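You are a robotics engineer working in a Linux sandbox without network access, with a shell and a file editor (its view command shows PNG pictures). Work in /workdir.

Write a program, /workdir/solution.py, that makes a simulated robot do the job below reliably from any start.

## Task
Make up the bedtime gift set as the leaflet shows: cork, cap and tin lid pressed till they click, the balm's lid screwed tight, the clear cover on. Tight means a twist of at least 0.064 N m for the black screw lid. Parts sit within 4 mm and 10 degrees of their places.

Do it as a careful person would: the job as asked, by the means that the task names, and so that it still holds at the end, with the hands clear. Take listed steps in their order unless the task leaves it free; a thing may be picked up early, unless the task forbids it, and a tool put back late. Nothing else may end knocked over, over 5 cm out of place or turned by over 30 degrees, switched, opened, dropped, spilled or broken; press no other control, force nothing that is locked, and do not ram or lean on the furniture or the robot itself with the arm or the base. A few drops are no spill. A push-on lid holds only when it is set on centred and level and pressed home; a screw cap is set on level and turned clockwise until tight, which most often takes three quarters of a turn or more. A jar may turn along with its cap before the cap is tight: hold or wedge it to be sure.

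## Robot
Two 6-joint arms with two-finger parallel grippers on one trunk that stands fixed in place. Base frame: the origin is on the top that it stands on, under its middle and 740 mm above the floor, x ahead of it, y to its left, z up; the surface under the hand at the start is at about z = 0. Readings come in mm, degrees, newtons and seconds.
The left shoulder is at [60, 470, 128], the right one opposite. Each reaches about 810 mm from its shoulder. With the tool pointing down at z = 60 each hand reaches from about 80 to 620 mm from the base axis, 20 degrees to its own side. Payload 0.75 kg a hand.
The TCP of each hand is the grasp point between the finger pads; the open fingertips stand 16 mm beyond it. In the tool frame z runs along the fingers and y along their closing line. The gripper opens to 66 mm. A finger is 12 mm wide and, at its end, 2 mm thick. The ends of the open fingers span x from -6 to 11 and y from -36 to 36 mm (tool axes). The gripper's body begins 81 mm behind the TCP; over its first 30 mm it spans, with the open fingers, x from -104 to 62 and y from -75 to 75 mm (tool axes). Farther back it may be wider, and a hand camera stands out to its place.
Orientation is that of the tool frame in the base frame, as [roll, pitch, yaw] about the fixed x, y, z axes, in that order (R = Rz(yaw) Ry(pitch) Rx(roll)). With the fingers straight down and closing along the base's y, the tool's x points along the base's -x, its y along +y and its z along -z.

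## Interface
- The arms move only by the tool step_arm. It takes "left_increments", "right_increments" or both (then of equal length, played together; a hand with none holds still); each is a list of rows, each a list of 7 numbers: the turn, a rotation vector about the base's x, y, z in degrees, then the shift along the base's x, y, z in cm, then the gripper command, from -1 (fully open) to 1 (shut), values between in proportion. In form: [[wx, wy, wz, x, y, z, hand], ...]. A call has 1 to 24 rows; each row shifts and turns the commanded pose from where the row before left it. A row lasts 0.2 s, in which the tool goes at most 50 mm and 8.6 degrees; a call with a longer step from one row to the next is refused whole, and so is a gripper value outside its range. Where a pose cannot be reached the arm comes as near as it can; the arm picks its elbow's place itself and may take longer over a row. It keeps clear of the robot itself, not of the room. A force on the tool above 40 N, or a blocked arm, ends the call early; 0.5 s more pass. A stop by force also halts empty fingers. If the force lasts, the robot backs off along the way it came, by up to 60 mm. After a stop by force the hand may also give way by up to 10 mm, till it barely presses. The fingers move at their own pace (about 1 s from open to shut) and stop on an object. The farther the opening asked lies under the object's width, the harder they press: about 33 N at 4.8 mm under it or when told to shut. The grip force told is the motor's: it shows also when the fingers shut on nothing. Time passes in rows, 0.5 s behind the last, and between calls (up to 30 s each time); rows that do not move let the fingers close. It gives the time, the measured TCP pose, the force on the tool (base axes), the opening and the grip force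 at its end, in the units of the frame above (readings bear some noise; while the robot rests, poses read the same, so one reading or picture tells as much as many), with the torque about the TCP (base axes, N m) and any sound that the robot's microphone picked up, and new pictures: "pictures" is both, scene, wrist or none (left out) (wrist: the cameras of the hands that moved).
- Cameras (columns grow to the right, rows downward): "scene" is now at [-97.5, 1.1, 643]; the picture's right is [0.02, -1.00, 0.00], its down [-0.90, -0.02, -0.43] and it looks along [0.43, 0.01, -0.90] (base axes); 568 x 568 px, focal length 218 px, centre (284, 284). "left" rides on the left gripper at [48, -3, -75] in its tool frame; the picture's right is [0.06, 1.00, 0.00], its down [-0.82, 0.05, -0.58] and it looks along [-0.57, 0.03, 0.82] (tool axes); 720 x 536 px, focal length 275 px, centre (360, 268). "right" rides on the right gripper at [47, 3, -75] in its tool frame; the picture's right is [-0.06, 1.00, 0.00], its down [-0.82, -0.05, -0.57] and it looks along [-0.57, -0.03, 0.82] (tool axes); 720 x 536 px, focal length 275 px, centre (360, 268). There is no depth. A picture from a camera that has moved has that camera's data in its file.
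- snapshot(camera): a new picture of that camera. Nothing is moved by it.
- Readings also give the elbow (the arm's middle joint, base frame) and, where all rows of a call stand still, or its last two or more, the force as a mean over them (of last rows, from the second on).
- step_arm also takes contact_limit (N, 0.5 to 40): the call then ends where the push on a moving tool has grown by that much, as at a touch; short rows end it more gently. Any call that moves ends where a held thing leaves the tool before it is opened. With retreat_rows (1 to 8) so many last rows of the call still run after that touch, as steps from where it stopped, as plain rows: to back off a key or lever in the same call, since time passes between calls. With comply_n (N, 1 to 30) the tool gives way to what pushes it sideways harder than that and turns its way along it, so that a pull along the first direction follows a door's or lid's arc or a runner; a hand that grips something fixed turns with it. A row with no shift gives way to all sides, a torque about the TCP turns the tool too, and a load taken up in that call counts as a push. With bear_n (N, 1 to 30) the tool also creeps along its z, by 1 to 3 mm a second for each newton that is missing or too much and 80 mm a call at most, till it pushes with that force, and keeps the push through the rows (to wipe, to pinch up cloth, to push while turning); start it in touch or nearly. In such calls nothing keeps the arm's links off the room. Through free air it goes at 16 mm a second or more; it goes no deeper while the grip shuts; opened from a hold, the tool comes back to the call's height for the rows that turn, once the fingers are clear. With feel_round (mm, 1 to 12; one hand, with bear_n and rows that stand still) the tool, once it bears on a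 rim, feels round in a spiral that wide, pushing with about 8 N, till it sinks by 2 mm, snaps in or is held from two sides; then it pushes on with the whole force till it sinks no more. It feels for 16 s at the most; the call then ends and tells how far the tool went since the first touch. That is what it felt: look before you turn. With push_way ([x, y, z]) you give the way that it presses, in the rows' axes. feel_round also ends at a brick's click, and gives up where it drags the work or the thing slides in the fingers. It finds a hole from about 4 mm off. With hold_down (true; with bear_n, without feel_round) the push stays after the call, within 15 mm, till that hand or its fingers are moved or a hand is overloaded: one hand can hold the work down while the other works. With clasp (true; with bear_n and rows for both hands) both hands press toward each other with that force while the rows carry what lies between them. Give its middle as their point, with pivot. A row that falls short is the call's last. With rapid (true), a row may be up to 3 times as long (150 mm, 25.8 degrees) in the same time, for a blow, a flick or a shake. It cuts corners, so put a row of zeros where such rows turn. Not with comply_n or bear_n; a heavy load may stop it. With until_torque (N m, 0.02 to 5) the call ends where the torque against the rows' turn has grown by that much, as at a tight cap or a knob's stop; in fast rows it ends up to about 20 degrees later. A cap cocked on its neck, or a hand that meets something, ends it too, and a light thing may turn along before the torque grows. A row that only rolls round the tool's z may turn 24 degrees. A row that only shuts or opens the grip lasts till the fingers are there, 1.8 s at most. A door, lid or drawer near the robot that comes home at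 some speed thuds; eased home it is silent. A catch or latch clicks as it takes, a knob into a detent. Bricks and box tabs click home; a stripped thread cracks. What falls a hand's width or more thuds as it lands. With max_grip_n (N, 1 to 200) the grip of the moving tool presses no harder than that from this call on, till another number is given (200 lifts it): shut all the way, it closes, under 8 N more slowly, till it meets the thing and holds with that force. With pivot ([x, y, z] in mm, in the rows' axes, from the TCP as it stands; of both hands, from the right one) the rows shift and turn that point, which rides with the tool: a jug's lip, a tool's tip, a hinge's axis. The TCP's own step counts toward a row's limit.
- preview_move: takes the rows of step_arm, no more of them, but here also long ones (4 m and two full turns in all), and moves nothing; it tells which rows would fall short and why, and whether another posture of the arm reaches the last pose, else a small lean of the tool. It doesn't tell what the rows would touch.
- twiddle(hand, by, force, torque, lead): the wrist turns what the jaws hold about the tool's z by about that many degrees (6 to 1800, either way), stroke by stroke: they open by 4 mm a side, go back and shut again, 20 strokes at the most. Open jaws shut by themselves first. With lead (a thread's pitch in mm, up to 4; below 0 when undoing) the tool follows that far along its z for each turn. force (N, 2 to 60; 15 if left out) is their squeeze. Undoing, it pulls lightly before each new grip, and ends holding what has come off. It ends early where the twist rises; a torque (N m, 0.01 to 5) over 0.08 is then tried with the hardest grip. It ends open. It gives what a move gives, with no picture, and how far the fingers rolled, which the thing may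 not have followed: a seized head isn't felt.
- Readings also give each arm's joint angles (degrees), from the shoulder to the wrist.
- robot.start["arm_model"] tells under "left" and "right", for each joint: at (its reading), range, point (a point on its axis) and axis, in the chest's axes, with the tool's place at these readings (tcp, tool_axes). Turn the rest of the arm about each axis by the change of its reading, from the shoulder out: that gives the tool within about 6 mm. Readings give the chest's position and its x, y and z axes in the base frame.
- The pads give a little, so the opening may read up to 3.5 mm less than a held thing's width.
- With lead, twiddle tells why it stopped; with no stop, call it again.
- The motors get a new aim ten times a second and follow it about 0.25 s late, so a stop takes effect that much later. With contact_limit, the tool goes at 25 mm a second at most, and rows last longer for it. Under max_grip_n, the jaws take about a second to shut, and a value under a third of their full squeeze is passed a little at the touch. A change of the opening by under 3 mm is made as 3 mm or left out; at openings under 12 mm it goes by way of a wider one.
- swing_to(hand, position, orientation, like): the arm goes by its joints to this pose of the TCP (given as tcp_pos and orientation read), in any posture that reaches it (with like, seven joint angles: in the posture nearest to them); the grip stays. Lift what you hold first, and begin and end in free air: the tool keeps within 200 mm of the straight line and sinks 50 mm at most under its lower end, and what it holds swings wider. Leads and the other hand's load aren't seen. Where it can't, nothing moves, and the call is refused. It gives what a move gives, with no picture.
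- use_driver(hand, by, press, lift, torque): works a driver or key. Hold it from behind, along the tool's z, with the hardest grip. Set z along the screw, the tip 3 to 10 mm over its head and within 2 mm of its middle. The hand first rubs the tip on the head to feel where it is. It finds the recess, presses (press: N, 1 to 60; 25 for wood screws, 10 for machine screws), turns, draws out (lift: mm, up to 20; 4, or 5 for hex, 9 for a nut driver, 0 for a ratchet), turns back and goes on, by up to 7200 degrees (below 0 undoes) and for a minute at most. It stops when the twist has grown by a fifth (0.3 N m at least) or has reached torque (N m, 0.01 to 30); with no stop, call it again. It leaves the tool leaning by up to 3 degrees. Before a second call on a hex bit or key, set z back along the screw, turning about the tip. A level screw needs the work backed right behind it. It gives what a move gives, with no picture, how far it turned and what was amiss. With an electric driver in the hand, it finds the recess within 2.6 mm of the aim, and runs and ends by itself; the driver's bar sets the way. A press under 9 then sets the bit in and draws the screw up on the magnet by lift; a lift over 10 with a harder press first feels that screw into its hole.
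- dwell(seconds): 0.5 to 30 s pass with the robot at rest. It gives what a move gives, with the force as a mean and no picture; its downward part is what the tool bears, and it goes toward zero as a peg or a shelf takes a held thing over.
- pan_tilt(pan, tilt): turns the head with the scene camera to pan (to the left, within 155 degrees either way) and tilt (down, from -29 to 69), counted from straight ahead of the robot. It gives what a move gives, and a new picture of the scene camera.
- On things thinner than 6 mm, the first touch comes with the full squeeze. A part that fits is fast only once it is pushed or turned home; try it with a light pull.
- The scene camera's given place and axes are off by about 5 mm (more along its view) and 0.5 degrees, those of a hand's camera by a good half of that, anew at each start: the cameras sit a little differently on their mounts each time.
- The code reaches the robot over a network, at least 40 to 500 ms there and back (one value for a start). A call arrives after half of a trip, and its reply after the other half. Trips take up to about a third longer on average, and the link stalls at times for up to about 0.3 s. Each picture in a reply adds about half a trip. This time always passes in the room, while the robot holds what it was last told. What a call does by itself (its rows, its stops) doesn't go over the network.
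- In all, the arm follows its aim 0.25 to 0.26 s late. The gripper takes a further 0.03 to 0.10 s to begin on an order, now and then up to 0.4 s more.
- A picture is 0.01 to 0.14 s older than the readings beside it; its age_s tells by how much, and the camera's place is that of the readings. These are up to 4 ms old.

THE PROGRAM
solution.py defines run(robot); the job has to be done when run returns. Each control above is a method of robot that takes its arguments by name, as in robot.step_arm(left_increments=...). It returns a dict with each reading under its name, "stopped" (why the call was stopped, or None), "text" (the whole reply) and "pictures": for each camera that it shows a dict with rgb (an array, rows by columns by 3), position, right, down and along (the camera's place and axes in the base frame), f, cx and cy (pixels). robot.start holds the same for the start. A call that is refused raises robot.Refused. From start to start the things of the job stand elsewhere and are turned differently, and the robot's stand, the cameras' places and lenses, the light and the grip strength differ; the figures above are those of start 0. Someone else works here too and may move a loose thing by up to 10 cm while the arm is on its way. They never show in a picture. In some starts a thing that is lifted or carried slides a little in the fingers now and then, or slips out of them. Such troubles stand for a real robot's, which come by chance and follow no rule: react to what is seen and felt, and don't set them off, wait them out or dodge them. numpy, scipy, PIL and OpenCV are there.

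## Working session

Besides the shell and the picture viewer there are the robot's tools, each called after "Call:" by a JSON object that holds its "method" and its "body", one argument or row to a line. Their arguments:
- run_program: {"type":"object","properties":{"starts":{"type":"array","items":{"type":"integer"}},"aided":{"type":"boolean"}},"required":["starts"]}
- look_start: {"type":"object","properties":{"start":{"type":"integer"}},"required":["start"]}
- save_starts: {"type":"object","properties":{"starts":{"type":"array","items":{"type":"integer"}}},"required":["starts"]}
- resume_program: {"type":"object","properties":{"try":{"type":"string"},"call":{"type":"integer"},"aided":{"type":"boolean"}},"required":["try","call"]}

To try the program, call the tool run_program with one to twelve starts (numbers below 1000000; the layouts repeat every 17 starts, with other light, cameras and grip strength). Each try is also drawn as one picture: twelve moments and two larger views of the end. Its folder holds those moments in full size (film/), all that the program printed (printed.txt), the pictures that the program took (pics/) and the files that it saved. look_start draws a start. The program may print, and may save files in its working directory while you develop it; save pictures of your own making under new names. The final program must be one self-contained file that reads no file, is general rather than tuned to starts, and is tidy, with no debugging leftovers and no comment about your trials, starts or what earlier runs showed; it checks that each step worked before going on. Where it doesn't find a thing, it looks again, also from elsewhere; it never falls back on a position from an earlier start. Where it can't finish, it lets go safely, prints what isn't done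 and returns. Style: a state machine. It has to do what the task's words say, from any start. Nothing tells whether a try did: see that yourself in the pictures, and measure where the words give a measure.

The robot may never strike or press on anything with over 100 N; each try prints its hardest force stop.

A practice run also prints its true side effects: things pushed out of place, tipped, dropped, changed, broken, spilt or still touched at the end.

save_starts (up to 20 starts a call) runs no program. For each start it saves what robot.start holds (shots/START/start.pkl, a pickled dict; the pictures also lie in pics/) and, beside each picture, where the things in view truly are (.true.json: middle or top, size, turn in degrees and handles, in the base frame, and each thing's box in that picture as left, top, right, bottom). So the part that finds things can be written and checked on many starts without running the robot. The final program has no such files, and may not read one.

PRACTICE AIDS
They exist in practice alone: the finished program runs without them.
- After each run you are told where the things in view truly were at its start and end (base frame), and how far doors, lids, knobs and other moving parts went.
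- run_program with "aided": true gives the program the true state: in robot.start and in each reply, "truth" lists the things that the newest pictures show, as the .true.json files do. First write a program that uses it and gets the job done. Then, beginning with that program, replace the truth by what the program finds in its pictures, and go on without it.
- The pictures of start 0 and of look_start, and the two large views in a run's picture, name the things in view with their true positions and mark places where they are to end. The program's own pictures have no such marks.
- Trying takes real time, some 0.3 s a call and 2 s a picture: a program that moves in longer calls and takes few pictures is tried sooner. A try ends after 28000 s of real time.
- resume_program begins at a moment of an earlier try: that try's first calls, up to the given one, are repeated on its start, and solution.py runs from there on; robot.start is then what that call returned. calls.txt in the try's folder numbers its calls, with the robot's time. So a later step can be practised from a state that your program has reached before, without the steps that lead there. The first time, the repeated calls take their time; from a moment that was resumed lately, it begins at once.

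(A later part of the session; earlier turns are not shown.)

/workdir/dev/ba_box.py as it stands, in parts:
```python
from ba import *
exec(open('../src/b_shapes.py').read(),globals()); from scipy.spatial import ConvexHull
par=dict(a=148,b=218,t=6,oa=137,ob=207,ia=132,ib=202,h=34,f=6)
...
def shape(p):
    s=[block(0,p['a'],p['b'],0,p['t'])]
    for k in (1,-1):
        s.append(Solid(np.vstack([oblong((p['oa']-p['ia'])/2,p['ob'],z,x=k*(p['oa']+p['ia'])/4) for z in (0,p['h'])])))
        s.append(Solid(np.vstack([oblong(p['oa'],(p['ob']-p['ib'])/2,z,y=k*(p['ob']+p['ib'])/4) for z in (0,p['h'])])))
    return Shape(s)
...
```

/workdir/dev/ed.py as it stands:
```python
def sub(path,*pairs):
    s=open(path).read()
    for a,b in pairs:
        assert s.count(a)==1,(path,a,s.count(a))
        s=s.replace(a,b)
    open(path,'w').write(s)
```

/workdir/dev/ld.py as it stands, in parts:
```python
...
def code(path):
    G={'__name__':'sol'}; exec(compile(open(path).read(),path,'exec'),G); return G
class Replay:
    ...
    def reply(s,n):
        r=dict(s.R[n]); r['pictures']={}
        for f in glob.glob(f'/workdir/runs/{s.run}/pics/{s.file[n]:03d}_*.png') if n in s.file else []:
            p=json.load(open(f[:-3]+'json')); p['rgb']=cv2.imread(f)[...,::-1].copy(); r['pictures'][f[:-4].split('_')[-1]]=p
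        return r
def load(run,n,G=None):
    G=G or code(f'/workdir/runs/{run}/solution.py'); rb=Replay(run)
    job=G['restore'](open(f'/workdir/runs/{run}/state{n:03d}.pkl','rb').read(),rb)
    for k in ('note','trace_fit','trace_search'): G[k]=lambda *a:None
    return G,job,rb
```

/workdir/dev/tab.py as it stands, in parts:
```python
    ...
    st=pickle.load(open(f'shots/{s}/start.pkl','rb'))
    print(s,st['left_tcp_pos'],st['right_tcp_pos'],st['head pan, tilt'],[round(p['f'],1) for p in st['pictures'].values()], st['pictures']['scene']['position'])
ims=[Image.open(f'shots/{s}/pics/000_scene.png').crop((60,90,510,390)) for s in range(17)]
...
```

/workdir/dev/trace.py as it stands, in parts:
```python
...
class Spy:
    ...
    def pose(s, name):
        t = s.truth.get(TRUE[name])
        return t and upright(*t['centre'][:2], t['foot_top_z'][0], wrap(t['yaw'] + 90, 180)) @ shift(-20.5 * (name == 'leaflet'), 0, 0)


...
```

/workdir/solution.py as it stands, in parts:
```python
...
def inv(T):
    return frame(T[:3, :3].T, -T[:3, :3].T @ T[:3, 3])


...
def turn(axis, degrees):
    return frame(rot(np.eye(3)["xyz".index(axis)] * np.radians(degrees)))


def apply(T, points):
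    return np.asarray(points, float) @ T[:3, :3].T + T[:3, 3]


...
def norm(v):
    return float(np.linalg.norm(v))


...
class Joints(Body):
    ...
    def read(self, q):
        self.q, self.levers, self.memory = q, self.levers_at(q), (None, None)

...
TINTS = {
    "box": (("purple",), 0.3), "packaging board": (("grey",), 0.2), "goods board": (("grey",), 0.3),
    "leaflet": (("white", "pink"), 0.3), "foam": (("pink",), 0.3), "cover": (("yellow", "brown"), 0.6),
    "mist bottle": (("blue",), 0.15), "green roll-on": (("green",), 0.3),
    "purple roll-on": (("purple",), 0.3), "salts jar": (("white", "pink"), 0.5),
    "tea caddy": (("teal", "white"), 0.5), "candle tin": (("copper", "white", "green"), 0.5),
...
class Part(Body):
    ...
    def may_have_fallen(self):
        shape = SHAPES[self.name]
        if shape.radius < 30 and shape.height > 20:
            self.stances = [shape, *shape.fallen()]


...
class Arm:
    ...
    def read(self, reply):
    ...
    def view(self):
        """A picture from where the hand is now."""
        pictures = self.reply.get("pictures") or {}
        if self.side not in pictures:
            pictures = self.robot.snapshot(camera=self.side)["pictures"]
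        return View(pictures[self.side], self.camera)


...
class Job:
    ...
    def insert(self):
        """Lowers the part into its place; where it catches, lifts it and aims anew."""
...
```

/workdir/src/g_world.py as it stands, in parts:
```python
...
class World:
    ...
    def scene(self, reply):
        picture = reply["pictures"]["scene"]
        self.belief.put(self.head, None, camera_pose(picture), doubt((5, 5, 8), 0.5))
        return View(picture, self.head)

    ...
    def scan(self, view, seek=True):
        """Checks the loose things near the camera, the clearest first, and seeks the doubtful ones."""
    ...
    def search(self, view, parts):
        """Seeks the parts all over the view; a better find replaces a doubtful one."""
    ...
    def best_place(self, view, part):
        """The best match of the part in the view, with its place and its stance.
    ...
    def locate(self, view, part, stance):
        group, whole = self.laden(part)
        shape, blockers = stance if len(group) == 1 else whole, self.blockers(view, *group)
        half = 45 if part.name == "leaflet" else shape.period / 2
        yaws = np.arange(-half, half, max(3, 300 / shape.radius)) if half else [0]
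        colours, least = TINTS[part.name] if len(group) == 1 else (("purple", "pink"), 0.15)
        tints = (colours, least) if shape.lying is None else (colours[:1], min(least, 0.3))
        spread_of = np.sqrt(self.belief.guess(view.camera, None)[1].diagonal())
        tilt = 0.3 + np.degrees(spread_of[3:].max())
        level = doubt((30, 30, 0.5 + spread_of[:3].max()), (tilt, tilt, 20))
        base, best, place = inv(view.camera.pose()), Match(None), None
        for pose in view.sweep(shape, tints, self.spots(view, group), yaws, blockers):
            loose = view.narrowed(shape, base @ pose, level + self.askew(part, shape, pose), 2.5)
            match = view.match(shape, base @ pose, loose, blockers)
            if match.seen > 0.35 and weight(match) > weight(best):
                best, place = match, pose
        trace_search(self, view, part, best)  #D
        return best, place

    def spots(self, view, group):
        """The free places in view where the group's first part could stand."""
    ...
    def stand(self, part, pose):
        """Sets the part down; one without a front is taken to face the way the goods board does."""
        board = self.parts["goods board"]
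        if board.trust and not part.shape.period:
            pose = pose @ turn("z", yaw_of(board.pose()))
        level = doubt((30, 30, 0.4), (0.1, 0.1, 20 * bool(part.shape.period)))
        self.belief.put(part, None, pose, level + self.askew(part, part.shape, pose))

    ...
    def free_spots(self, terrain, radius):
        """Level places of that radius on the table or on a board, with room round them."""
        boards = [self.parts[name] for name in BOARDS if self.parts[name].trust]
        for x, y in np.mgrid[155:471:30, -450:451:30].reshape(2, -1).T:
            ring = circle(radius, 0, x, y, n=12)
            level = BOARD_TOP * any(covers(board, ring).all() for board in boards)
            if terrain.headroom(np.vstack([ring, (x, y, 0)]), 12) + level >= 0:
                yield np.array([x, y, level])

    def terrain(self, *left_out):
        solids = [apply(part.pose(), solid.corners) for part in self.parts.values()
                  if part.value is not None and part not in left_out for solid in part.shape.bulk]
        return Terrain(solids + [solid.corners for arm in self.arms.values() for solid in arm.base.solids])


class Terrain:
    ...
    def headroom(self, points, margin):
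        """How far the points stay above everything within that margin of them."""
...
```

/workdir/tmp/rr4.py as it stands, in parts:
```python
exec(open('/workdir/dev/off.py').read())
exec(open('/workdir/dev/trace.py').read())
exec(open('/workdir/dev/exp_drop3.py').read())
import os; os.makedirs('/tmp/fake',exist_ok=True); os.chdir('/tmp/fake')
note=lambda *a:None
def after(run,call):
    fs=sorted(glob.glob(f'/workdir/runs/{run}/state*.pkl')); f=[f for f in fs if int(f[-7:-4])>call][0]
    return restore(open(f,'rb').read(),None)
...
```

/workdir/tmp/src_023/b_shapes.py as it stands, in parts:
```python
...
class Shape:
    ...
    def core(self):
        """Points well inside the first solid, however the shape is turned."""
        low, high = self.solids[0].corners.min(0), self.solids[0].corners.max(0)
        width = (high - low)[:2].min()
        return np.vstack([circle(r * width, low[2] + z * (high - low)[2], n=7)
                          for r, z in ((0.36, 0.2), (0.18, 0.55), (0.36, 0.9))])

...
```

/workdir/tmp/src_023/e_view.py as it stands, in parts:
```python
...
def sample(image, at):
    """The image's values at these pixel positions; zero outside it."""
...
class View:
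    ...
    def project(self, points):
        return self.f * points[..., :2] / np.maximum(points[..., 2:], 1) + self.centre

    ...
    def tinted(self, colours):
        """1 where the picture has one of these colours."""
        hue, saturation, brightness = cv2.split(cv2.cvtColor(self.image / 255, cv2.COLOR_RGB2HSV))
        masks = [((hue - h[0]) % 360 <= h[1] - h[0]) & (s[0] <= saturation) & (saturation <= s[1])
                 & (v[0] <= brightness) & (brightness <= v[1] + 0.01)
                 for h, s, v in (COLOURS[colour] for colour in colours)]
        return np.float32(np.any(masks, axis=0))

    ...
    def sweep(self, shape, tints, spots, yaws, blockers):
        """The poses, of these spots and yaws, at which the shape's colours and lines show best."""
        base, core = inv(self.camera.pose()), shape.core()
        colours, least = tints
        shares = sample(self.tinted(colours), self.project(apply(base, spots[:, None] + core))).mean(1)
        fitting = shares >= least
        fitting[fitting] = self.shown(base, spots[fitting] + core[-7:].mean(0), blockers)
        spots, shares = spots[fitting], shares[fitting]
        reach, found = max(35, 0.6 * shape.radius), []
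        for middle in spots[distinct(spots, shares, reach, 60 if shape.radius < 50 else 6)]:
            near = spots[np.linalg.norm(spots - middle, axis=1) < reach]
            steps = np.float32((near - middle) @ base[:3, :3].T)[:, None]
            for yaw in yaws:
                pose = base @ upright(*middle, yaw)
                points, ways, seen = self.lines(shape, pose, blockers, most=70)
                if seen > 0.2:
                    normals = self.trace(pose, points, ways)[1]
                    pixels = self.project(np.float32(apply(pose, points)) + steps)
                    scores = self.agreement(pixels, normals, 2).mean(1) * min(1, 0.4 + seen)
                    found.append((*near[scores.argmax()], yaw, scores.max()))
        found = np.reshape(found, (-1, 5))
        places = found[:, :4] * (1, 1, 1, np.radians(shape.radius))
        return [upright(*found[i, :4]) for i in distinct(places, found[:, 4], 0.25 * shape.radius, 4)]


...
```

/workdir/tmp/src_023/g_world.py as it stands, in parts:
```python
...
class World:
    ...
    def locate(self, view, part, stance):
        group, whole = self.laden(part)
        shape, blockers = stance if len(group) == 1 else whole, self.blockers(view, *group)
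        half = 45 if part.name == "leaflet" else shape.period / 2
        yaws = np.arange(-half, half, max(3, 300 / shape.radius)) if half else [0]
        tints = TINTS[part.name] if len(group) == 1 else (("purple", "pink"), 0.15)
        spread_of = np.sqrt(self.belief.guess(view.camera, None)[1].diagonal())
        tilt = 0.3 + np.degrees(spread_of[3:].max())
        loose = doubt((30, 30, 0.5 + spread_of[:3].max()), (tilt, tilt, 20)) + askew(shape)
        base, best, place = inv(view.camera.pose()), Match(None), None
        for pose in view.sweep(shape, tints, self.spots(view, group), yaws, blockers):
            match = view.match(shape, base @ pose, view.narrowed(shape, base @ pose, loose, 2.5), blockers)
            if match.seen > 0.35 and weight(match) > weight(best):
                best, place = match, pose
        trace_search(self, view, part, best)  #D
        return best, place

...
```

View /workdir/tmp/a.png

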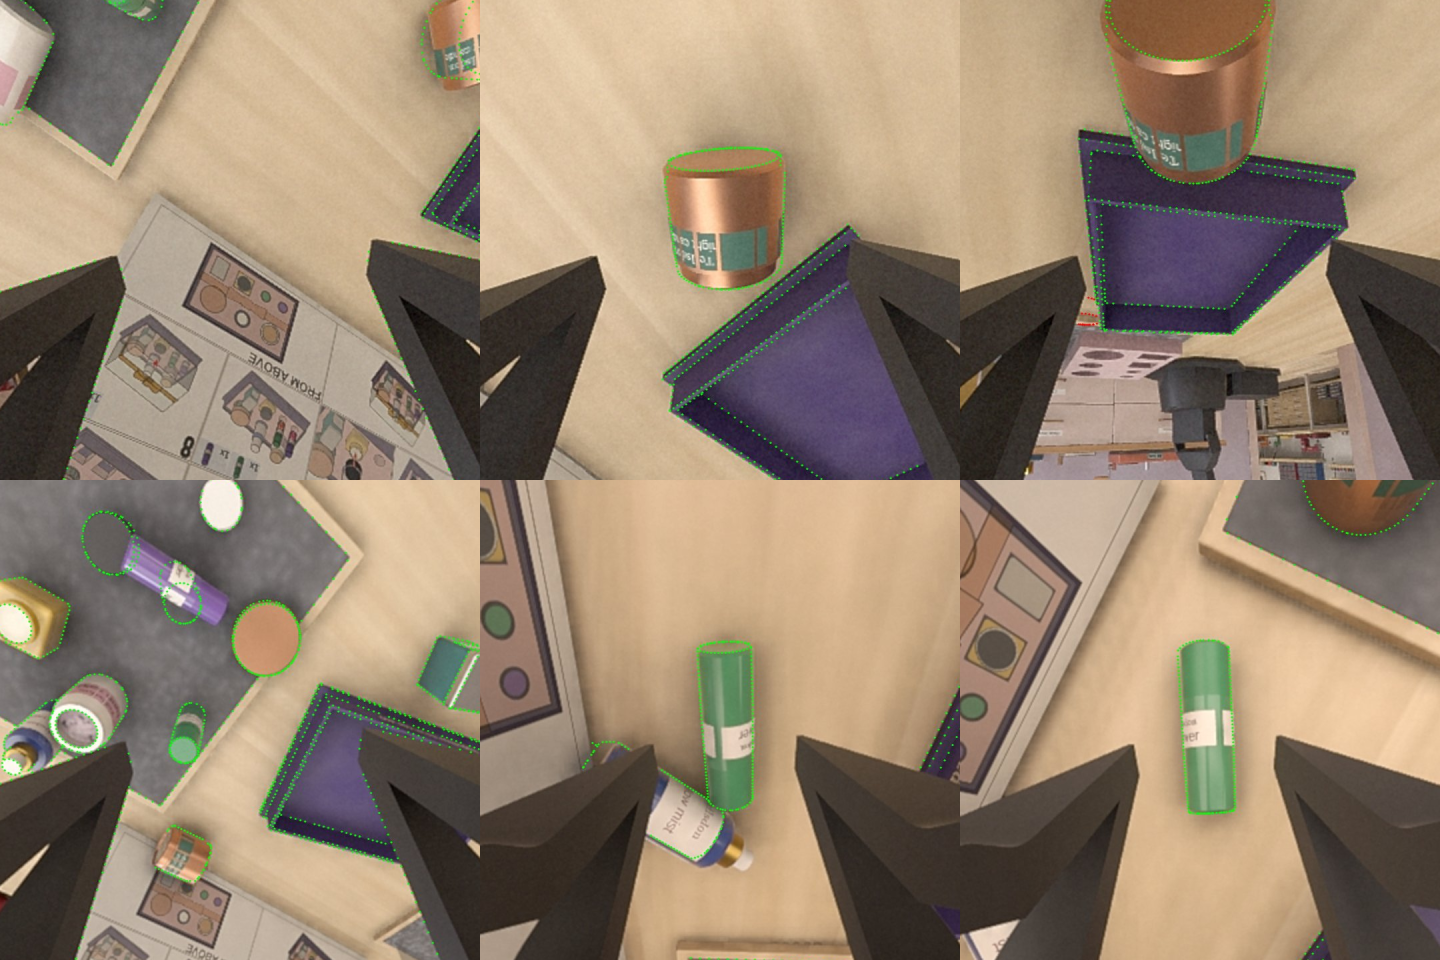

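```bash
cd /workdir; python3 - <<'E'
import sys; sys.path.insert(0,'dev')
from ed import sub
sub('src/b_shapes.py',
('''        """Points well inside the first solid, however the shape is turned."""
        low, high = self.solids[0].corners.min(0), self.solids[0].corners.max(0)
''','''        """Points well inside the first solid; on a thing that lies, a patch between its foot and its label."""
        low, high = self.solids[0].corners.min(0), self.solids[0].corners.max(0)
        if self.lying is not None:
            return low + (high - low) * np.array(list(product((0.12, 0.24, 0.36), (0.3, 0.5, 0.7), (0.93,))))
'''))
sub('src/e_view.py',
('''        base, core = inv(self.camera.pose()), shape.core()
        colours, least = tints
        shares = sample(self.tinted(colours), self.project(apply(base, spots[:, None] + core))).mean(1)
''','''        base, core, lies = inv(self.camera.pose()), shape.core(), shape.lying is not None
        tint, least = self.tinted(tints[0]), tints[1]

        def share(at, yaw):
            return sample(tint, self.project(apply(base, at[:, None] + apply(turn("z", yaw), core)))).mean(1)

        shares = np.max([share(spots, yaw) for yaw in (range(0, 360, 20) if lies else [0])], axis=0)
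'''),
('''                    found.append((*near[scores.argmax()], yaw, scores.max()))
''','''                    if lies:
                        scores[share(near, yaw) < least] = -np.inf
                    found.append((*near[scores.argmax()], yaw, scores.max()))
'''))
sub('src/g_world.py',
('''        colours, least = TINTS[part.name] if len(group) == 1 else (("purple", "pink"), 0.15)
        tints = (colours, least) if shape.lying is None else (colours[:1], min(least, 0.3))
''','''        tints = TINTS[part.name] if len(group) == 1 else (("purple", "pink"), 0.15)
        if shape.lying is not None:
            tints = tints[0][:1], 0.5
'''),
('''            if terrain.headroom(np.vstack([ring, (x, y, 0)]), 12) + level >= 0:
''','''            cramped = any(norm(arm.chain.shoulder[:2] - (x, y)) < 190 for arm in self.arms.values())
            if not cramped and terrain.headroom(np.vstack([ring, (x, y, 0)]), 12) + level >= 0:
'''))
E
./build.sh dev/trace.py dev/exp_drop3.py; cp solution.py tmp/dev_try.py; cp tmp/final_021.py solution.py
cat > tmp/ly.py <<'E'
import sys,re,glob,time,os; sys.path.insert(0,'/workdir/dev')
from ld import *
from multiprocessing import Pool
os.makedirs('/tmp/fake',exist_ok=True); os.chdir('/tmp/fake')
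G=code('/workdir/tmp/dev_try.py')
cases=[]
for f in sorted(glob.glob('/workdir/runs/02[45]_*/log.txt')):
    run=f.split('/')[3]; drop=False
    for l in open(f):
        if 'DROP' in l: drop=True
        m=re.search(r'truly (.*?) \(\[(.*?)\], (.*?), (.*?),',l)
        if m and drop:
            drop=False
            if m[4]=='90': cases.append((run,int(l.split()[0]),m[1],np.array(m[2].split(','),float),float(m[3])))
def one(c):
    run,n,name,at,yaw=c
    st=max(int(f[-7:-4]) for f in glob.glob(f'/workdir/runs/{run}/state*.pkl') if int(f[-7:-4])<n)
    _,job,rb=load(run,st,G); w=job.world; part=w.parts[name]; arm=w.arms['right']
    w.stand(part,G['upright'](*at[:2],0,0)); part.trust=0; part.may_have_fallen()
    for k in [k for k in sorted(rb.file) if k>n][:3]:
        r=rb.reply(k)
        if 'right' not in r['pictures'] or 'right_tcp_pos' not in r: continue
        arm.read(r); view=arm.view(); t=time.process_time(); w.scan(view,seek=False)
        m,place,stance=w.best_place(view,part); t=time.process_time()-t
        if G['weight'](m)>.5: break
    im=np.ascontiguousarray(view.rgb[...,::-1]); P=G['inv'](view.camera.pose())
    c0=view.project(G['apply'](P,at)); err=999
    im=cv2.resize(im,None,fx=2,fy=2,interpolation=cv2.INTER_CUBIC)
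    if m.pose is not None:
        T=m.pose@(np.eye(4) if stance.lying is None else stance.lying); h=G['SHAPES'][name].height
        a,b=view.project(G['apply'](T,np.array([(0,0,0),(0,0,h)])))*2
        cv2.arrowedLine(im,tuple(np.int32(a)),tuple(np.int32(b)),(0,0,255),1,cv2.LINE_AA)
        err=np.linalg.norm(G['apply'](view.camera.pose()@T,(0,0,h/2))[:2]-at[:2])
    im=cv2.getRectSubPix(im,(200,200),tuple(map(float,c0*2)))
    cv2.putText(im,f"{name[:6]} w{G['weight'](m):.2f} e{err:.0f} {t:.0f}s",(2,12),0,.42,(0,0,0),3);cv2.putText(im,f"{name[:6]} w{G['weight'](m):.2f} e{err:.0f} {t:.0f}s",(2,12),0,.42,(255,255,255),1)
    return im
ims=Pool(4).map(one,cases); print(len(ims))
ims+=[np.zeros_like(ims[0])]*(-len(ims)%7)
cv2.imwrite('/workdir/tmp/a.png',np.vstack([np.hstack(ims[i:i+7]) for i in range(0,len(ims),7)]))
E
OMP_NUM_THREADS=1 timeout 560 python3 tmp/ly.py
```

```text
37
```

View /workdir/tmp/a.png

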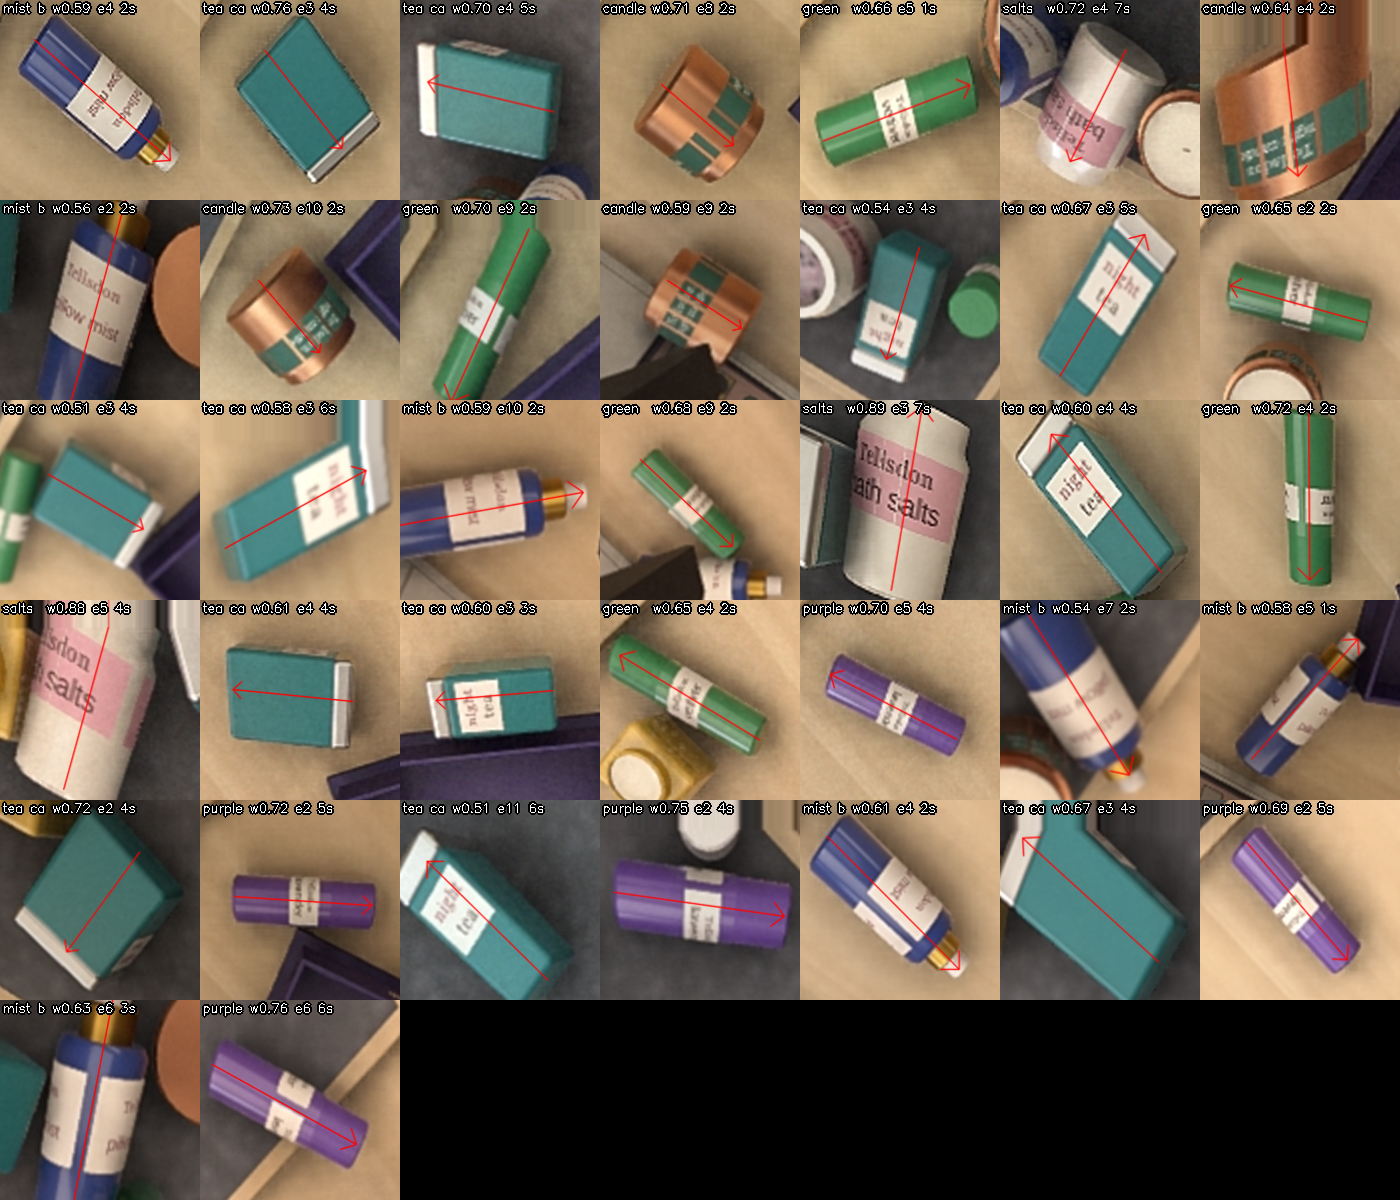

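```bash
cd /workdir; ls; ls tmp | tail -40; md5sum solution.py tmp/final_021.py; wc -l src/*.py
```

```text
build.sh
dev
pics
runs
shots
solution.py
src
start0
tmp
a.png
a103.png
a43.png
a52.png
a64.png
a70.png
a89.png
a93.png
all.png
b.png
b93.png
covercams0.pkl
covercams2.pkl
cur.py
dev_try.py
fake.txt
final_021.py
fk
foamcams.pkl
hsv.pkl
ly.py
m22.py
rr.py
rr2.py
rr3.py
rr4.py
src_016
src_017
src_020
src_022
src_023
st3.png
zb.py
c89f75b279fc69cd28d20aa3c0f604f1  solution.py
c89f75b279fc69cd28d20aa3c0f604f1  tmp/final_021.py
  100 src/a_geom.py
  139 src/b_shapes.py
  167 src/c_belief.py
  136 src/d_parts.py
  217 src/e_view.py
  238 src/f_arm.py
  262 src/g_world.py
  237 src/h_plan.py
  563 src/i_job.py
 2059 total
```

```bash
cd /workdir; cat dev/final.py; cat build.sh
```

```text
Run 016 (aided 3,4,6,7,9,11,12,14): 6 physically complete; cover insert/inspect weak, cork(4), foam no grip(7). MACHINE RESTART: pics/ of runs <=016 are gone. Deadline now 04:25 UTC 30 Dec
SCREW truth: thread takes ~545 deg (1.5 turns) then hard stop (0.06 N m/deg), lid centre z=49; the 335 deg 'tight' of run 015 was fingers dragging on the jar.
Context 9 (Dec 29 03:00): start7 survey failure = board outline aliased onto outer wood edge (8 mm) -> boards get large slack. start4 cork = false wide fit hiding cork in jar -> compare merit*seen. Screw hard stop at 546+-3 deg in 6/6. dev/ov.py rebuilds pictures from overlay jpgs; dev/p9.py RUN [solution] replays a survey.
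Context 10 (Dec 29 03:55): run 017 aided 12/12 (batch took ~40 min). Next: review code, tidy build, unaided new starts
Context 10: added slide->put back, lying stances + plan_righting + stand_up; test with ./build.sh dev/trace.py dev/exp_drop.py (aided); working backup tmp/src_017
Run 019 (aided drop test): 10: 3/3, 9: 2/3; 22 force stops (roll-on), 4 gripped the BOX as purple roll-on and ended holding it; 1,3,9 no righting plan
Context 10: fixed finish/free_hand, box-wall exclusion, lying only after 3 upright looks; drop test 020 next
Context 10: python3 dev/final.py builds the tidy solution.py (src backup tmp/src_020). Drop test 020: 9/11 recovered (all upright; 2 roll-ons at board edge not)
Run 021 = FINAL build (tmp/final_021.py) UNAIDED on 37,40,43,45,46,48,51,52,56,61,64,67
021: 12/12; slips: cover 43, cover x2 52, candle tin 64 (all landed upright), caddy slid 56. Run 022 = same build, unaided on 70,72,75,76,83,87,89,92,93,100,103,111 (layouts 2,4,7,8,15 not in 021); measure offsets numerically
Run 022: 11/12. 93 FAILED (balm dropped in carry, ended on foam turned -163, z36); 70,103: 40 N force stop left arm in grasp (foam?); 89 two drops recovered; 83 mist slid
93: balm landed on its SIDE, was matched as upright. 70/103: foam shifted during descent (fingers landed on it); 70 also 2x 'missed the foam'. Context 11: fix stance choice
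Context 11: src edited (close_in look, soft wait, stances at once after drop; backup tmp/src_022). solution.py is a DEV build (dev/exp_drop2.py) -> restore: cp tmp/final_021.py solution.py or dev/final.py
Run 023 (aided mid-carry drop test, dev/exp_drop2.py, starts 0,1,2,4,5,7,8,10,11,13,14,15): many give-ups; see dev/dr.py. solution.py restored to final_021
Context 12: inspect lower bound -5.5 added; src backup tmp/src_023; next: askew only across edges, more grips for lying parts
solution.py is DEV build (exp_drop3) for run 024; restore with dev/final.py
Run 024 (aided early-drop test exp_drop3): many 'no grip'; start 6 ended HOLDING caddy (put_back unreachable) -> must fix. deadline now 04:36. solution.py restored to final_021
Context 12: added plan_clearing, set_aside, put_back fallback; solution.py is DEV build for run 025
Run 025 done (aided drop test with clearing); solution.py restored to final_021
"""builds the tidy solution.py"""
import glob
HEAD = '''"""Makes up the bedtime gift set.

Every thing is known by its shape. The shapes' outlines are matched to the edges in the cameras'
pictures, and one Kalman filter estimates the things' poses along with the errors of the arms and of
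the cameras. The state machine Job takes the leaflet's steps in their order:

    survey -> choose -> approach -> grasp -> carry -> insert -> release -> inspect -> choose ... finish

A push-on lid goes from inspect to press. The screw lid goes from insert to screw, and by way of
regrip back to screw till it is tight. A part that has fallen over goes from grasp to stand_up. A state
that fails its check leads to recover.

Lengths are in mm. Poses are 4 x 4 matrices; a small move is a shift and a rotation vector.
"""
'''
TAIL = '''

def run(robot):
    Job(robot).run()
'''
body = ''.join(l for f in sorted(glob.glob('/workdir/src/*.py')) for l in open(f) if not l.rstrip().endswith('#D'))
open('/workdir/solution.py', 'w').write(HEAD + body + TAIL)
#!/bin/sh
# usage: build.sh [extra files]; concatenates src/*.py (and the extras) into solution.py
cd /workdir; cat src/*.py "$@" > solution.py
```

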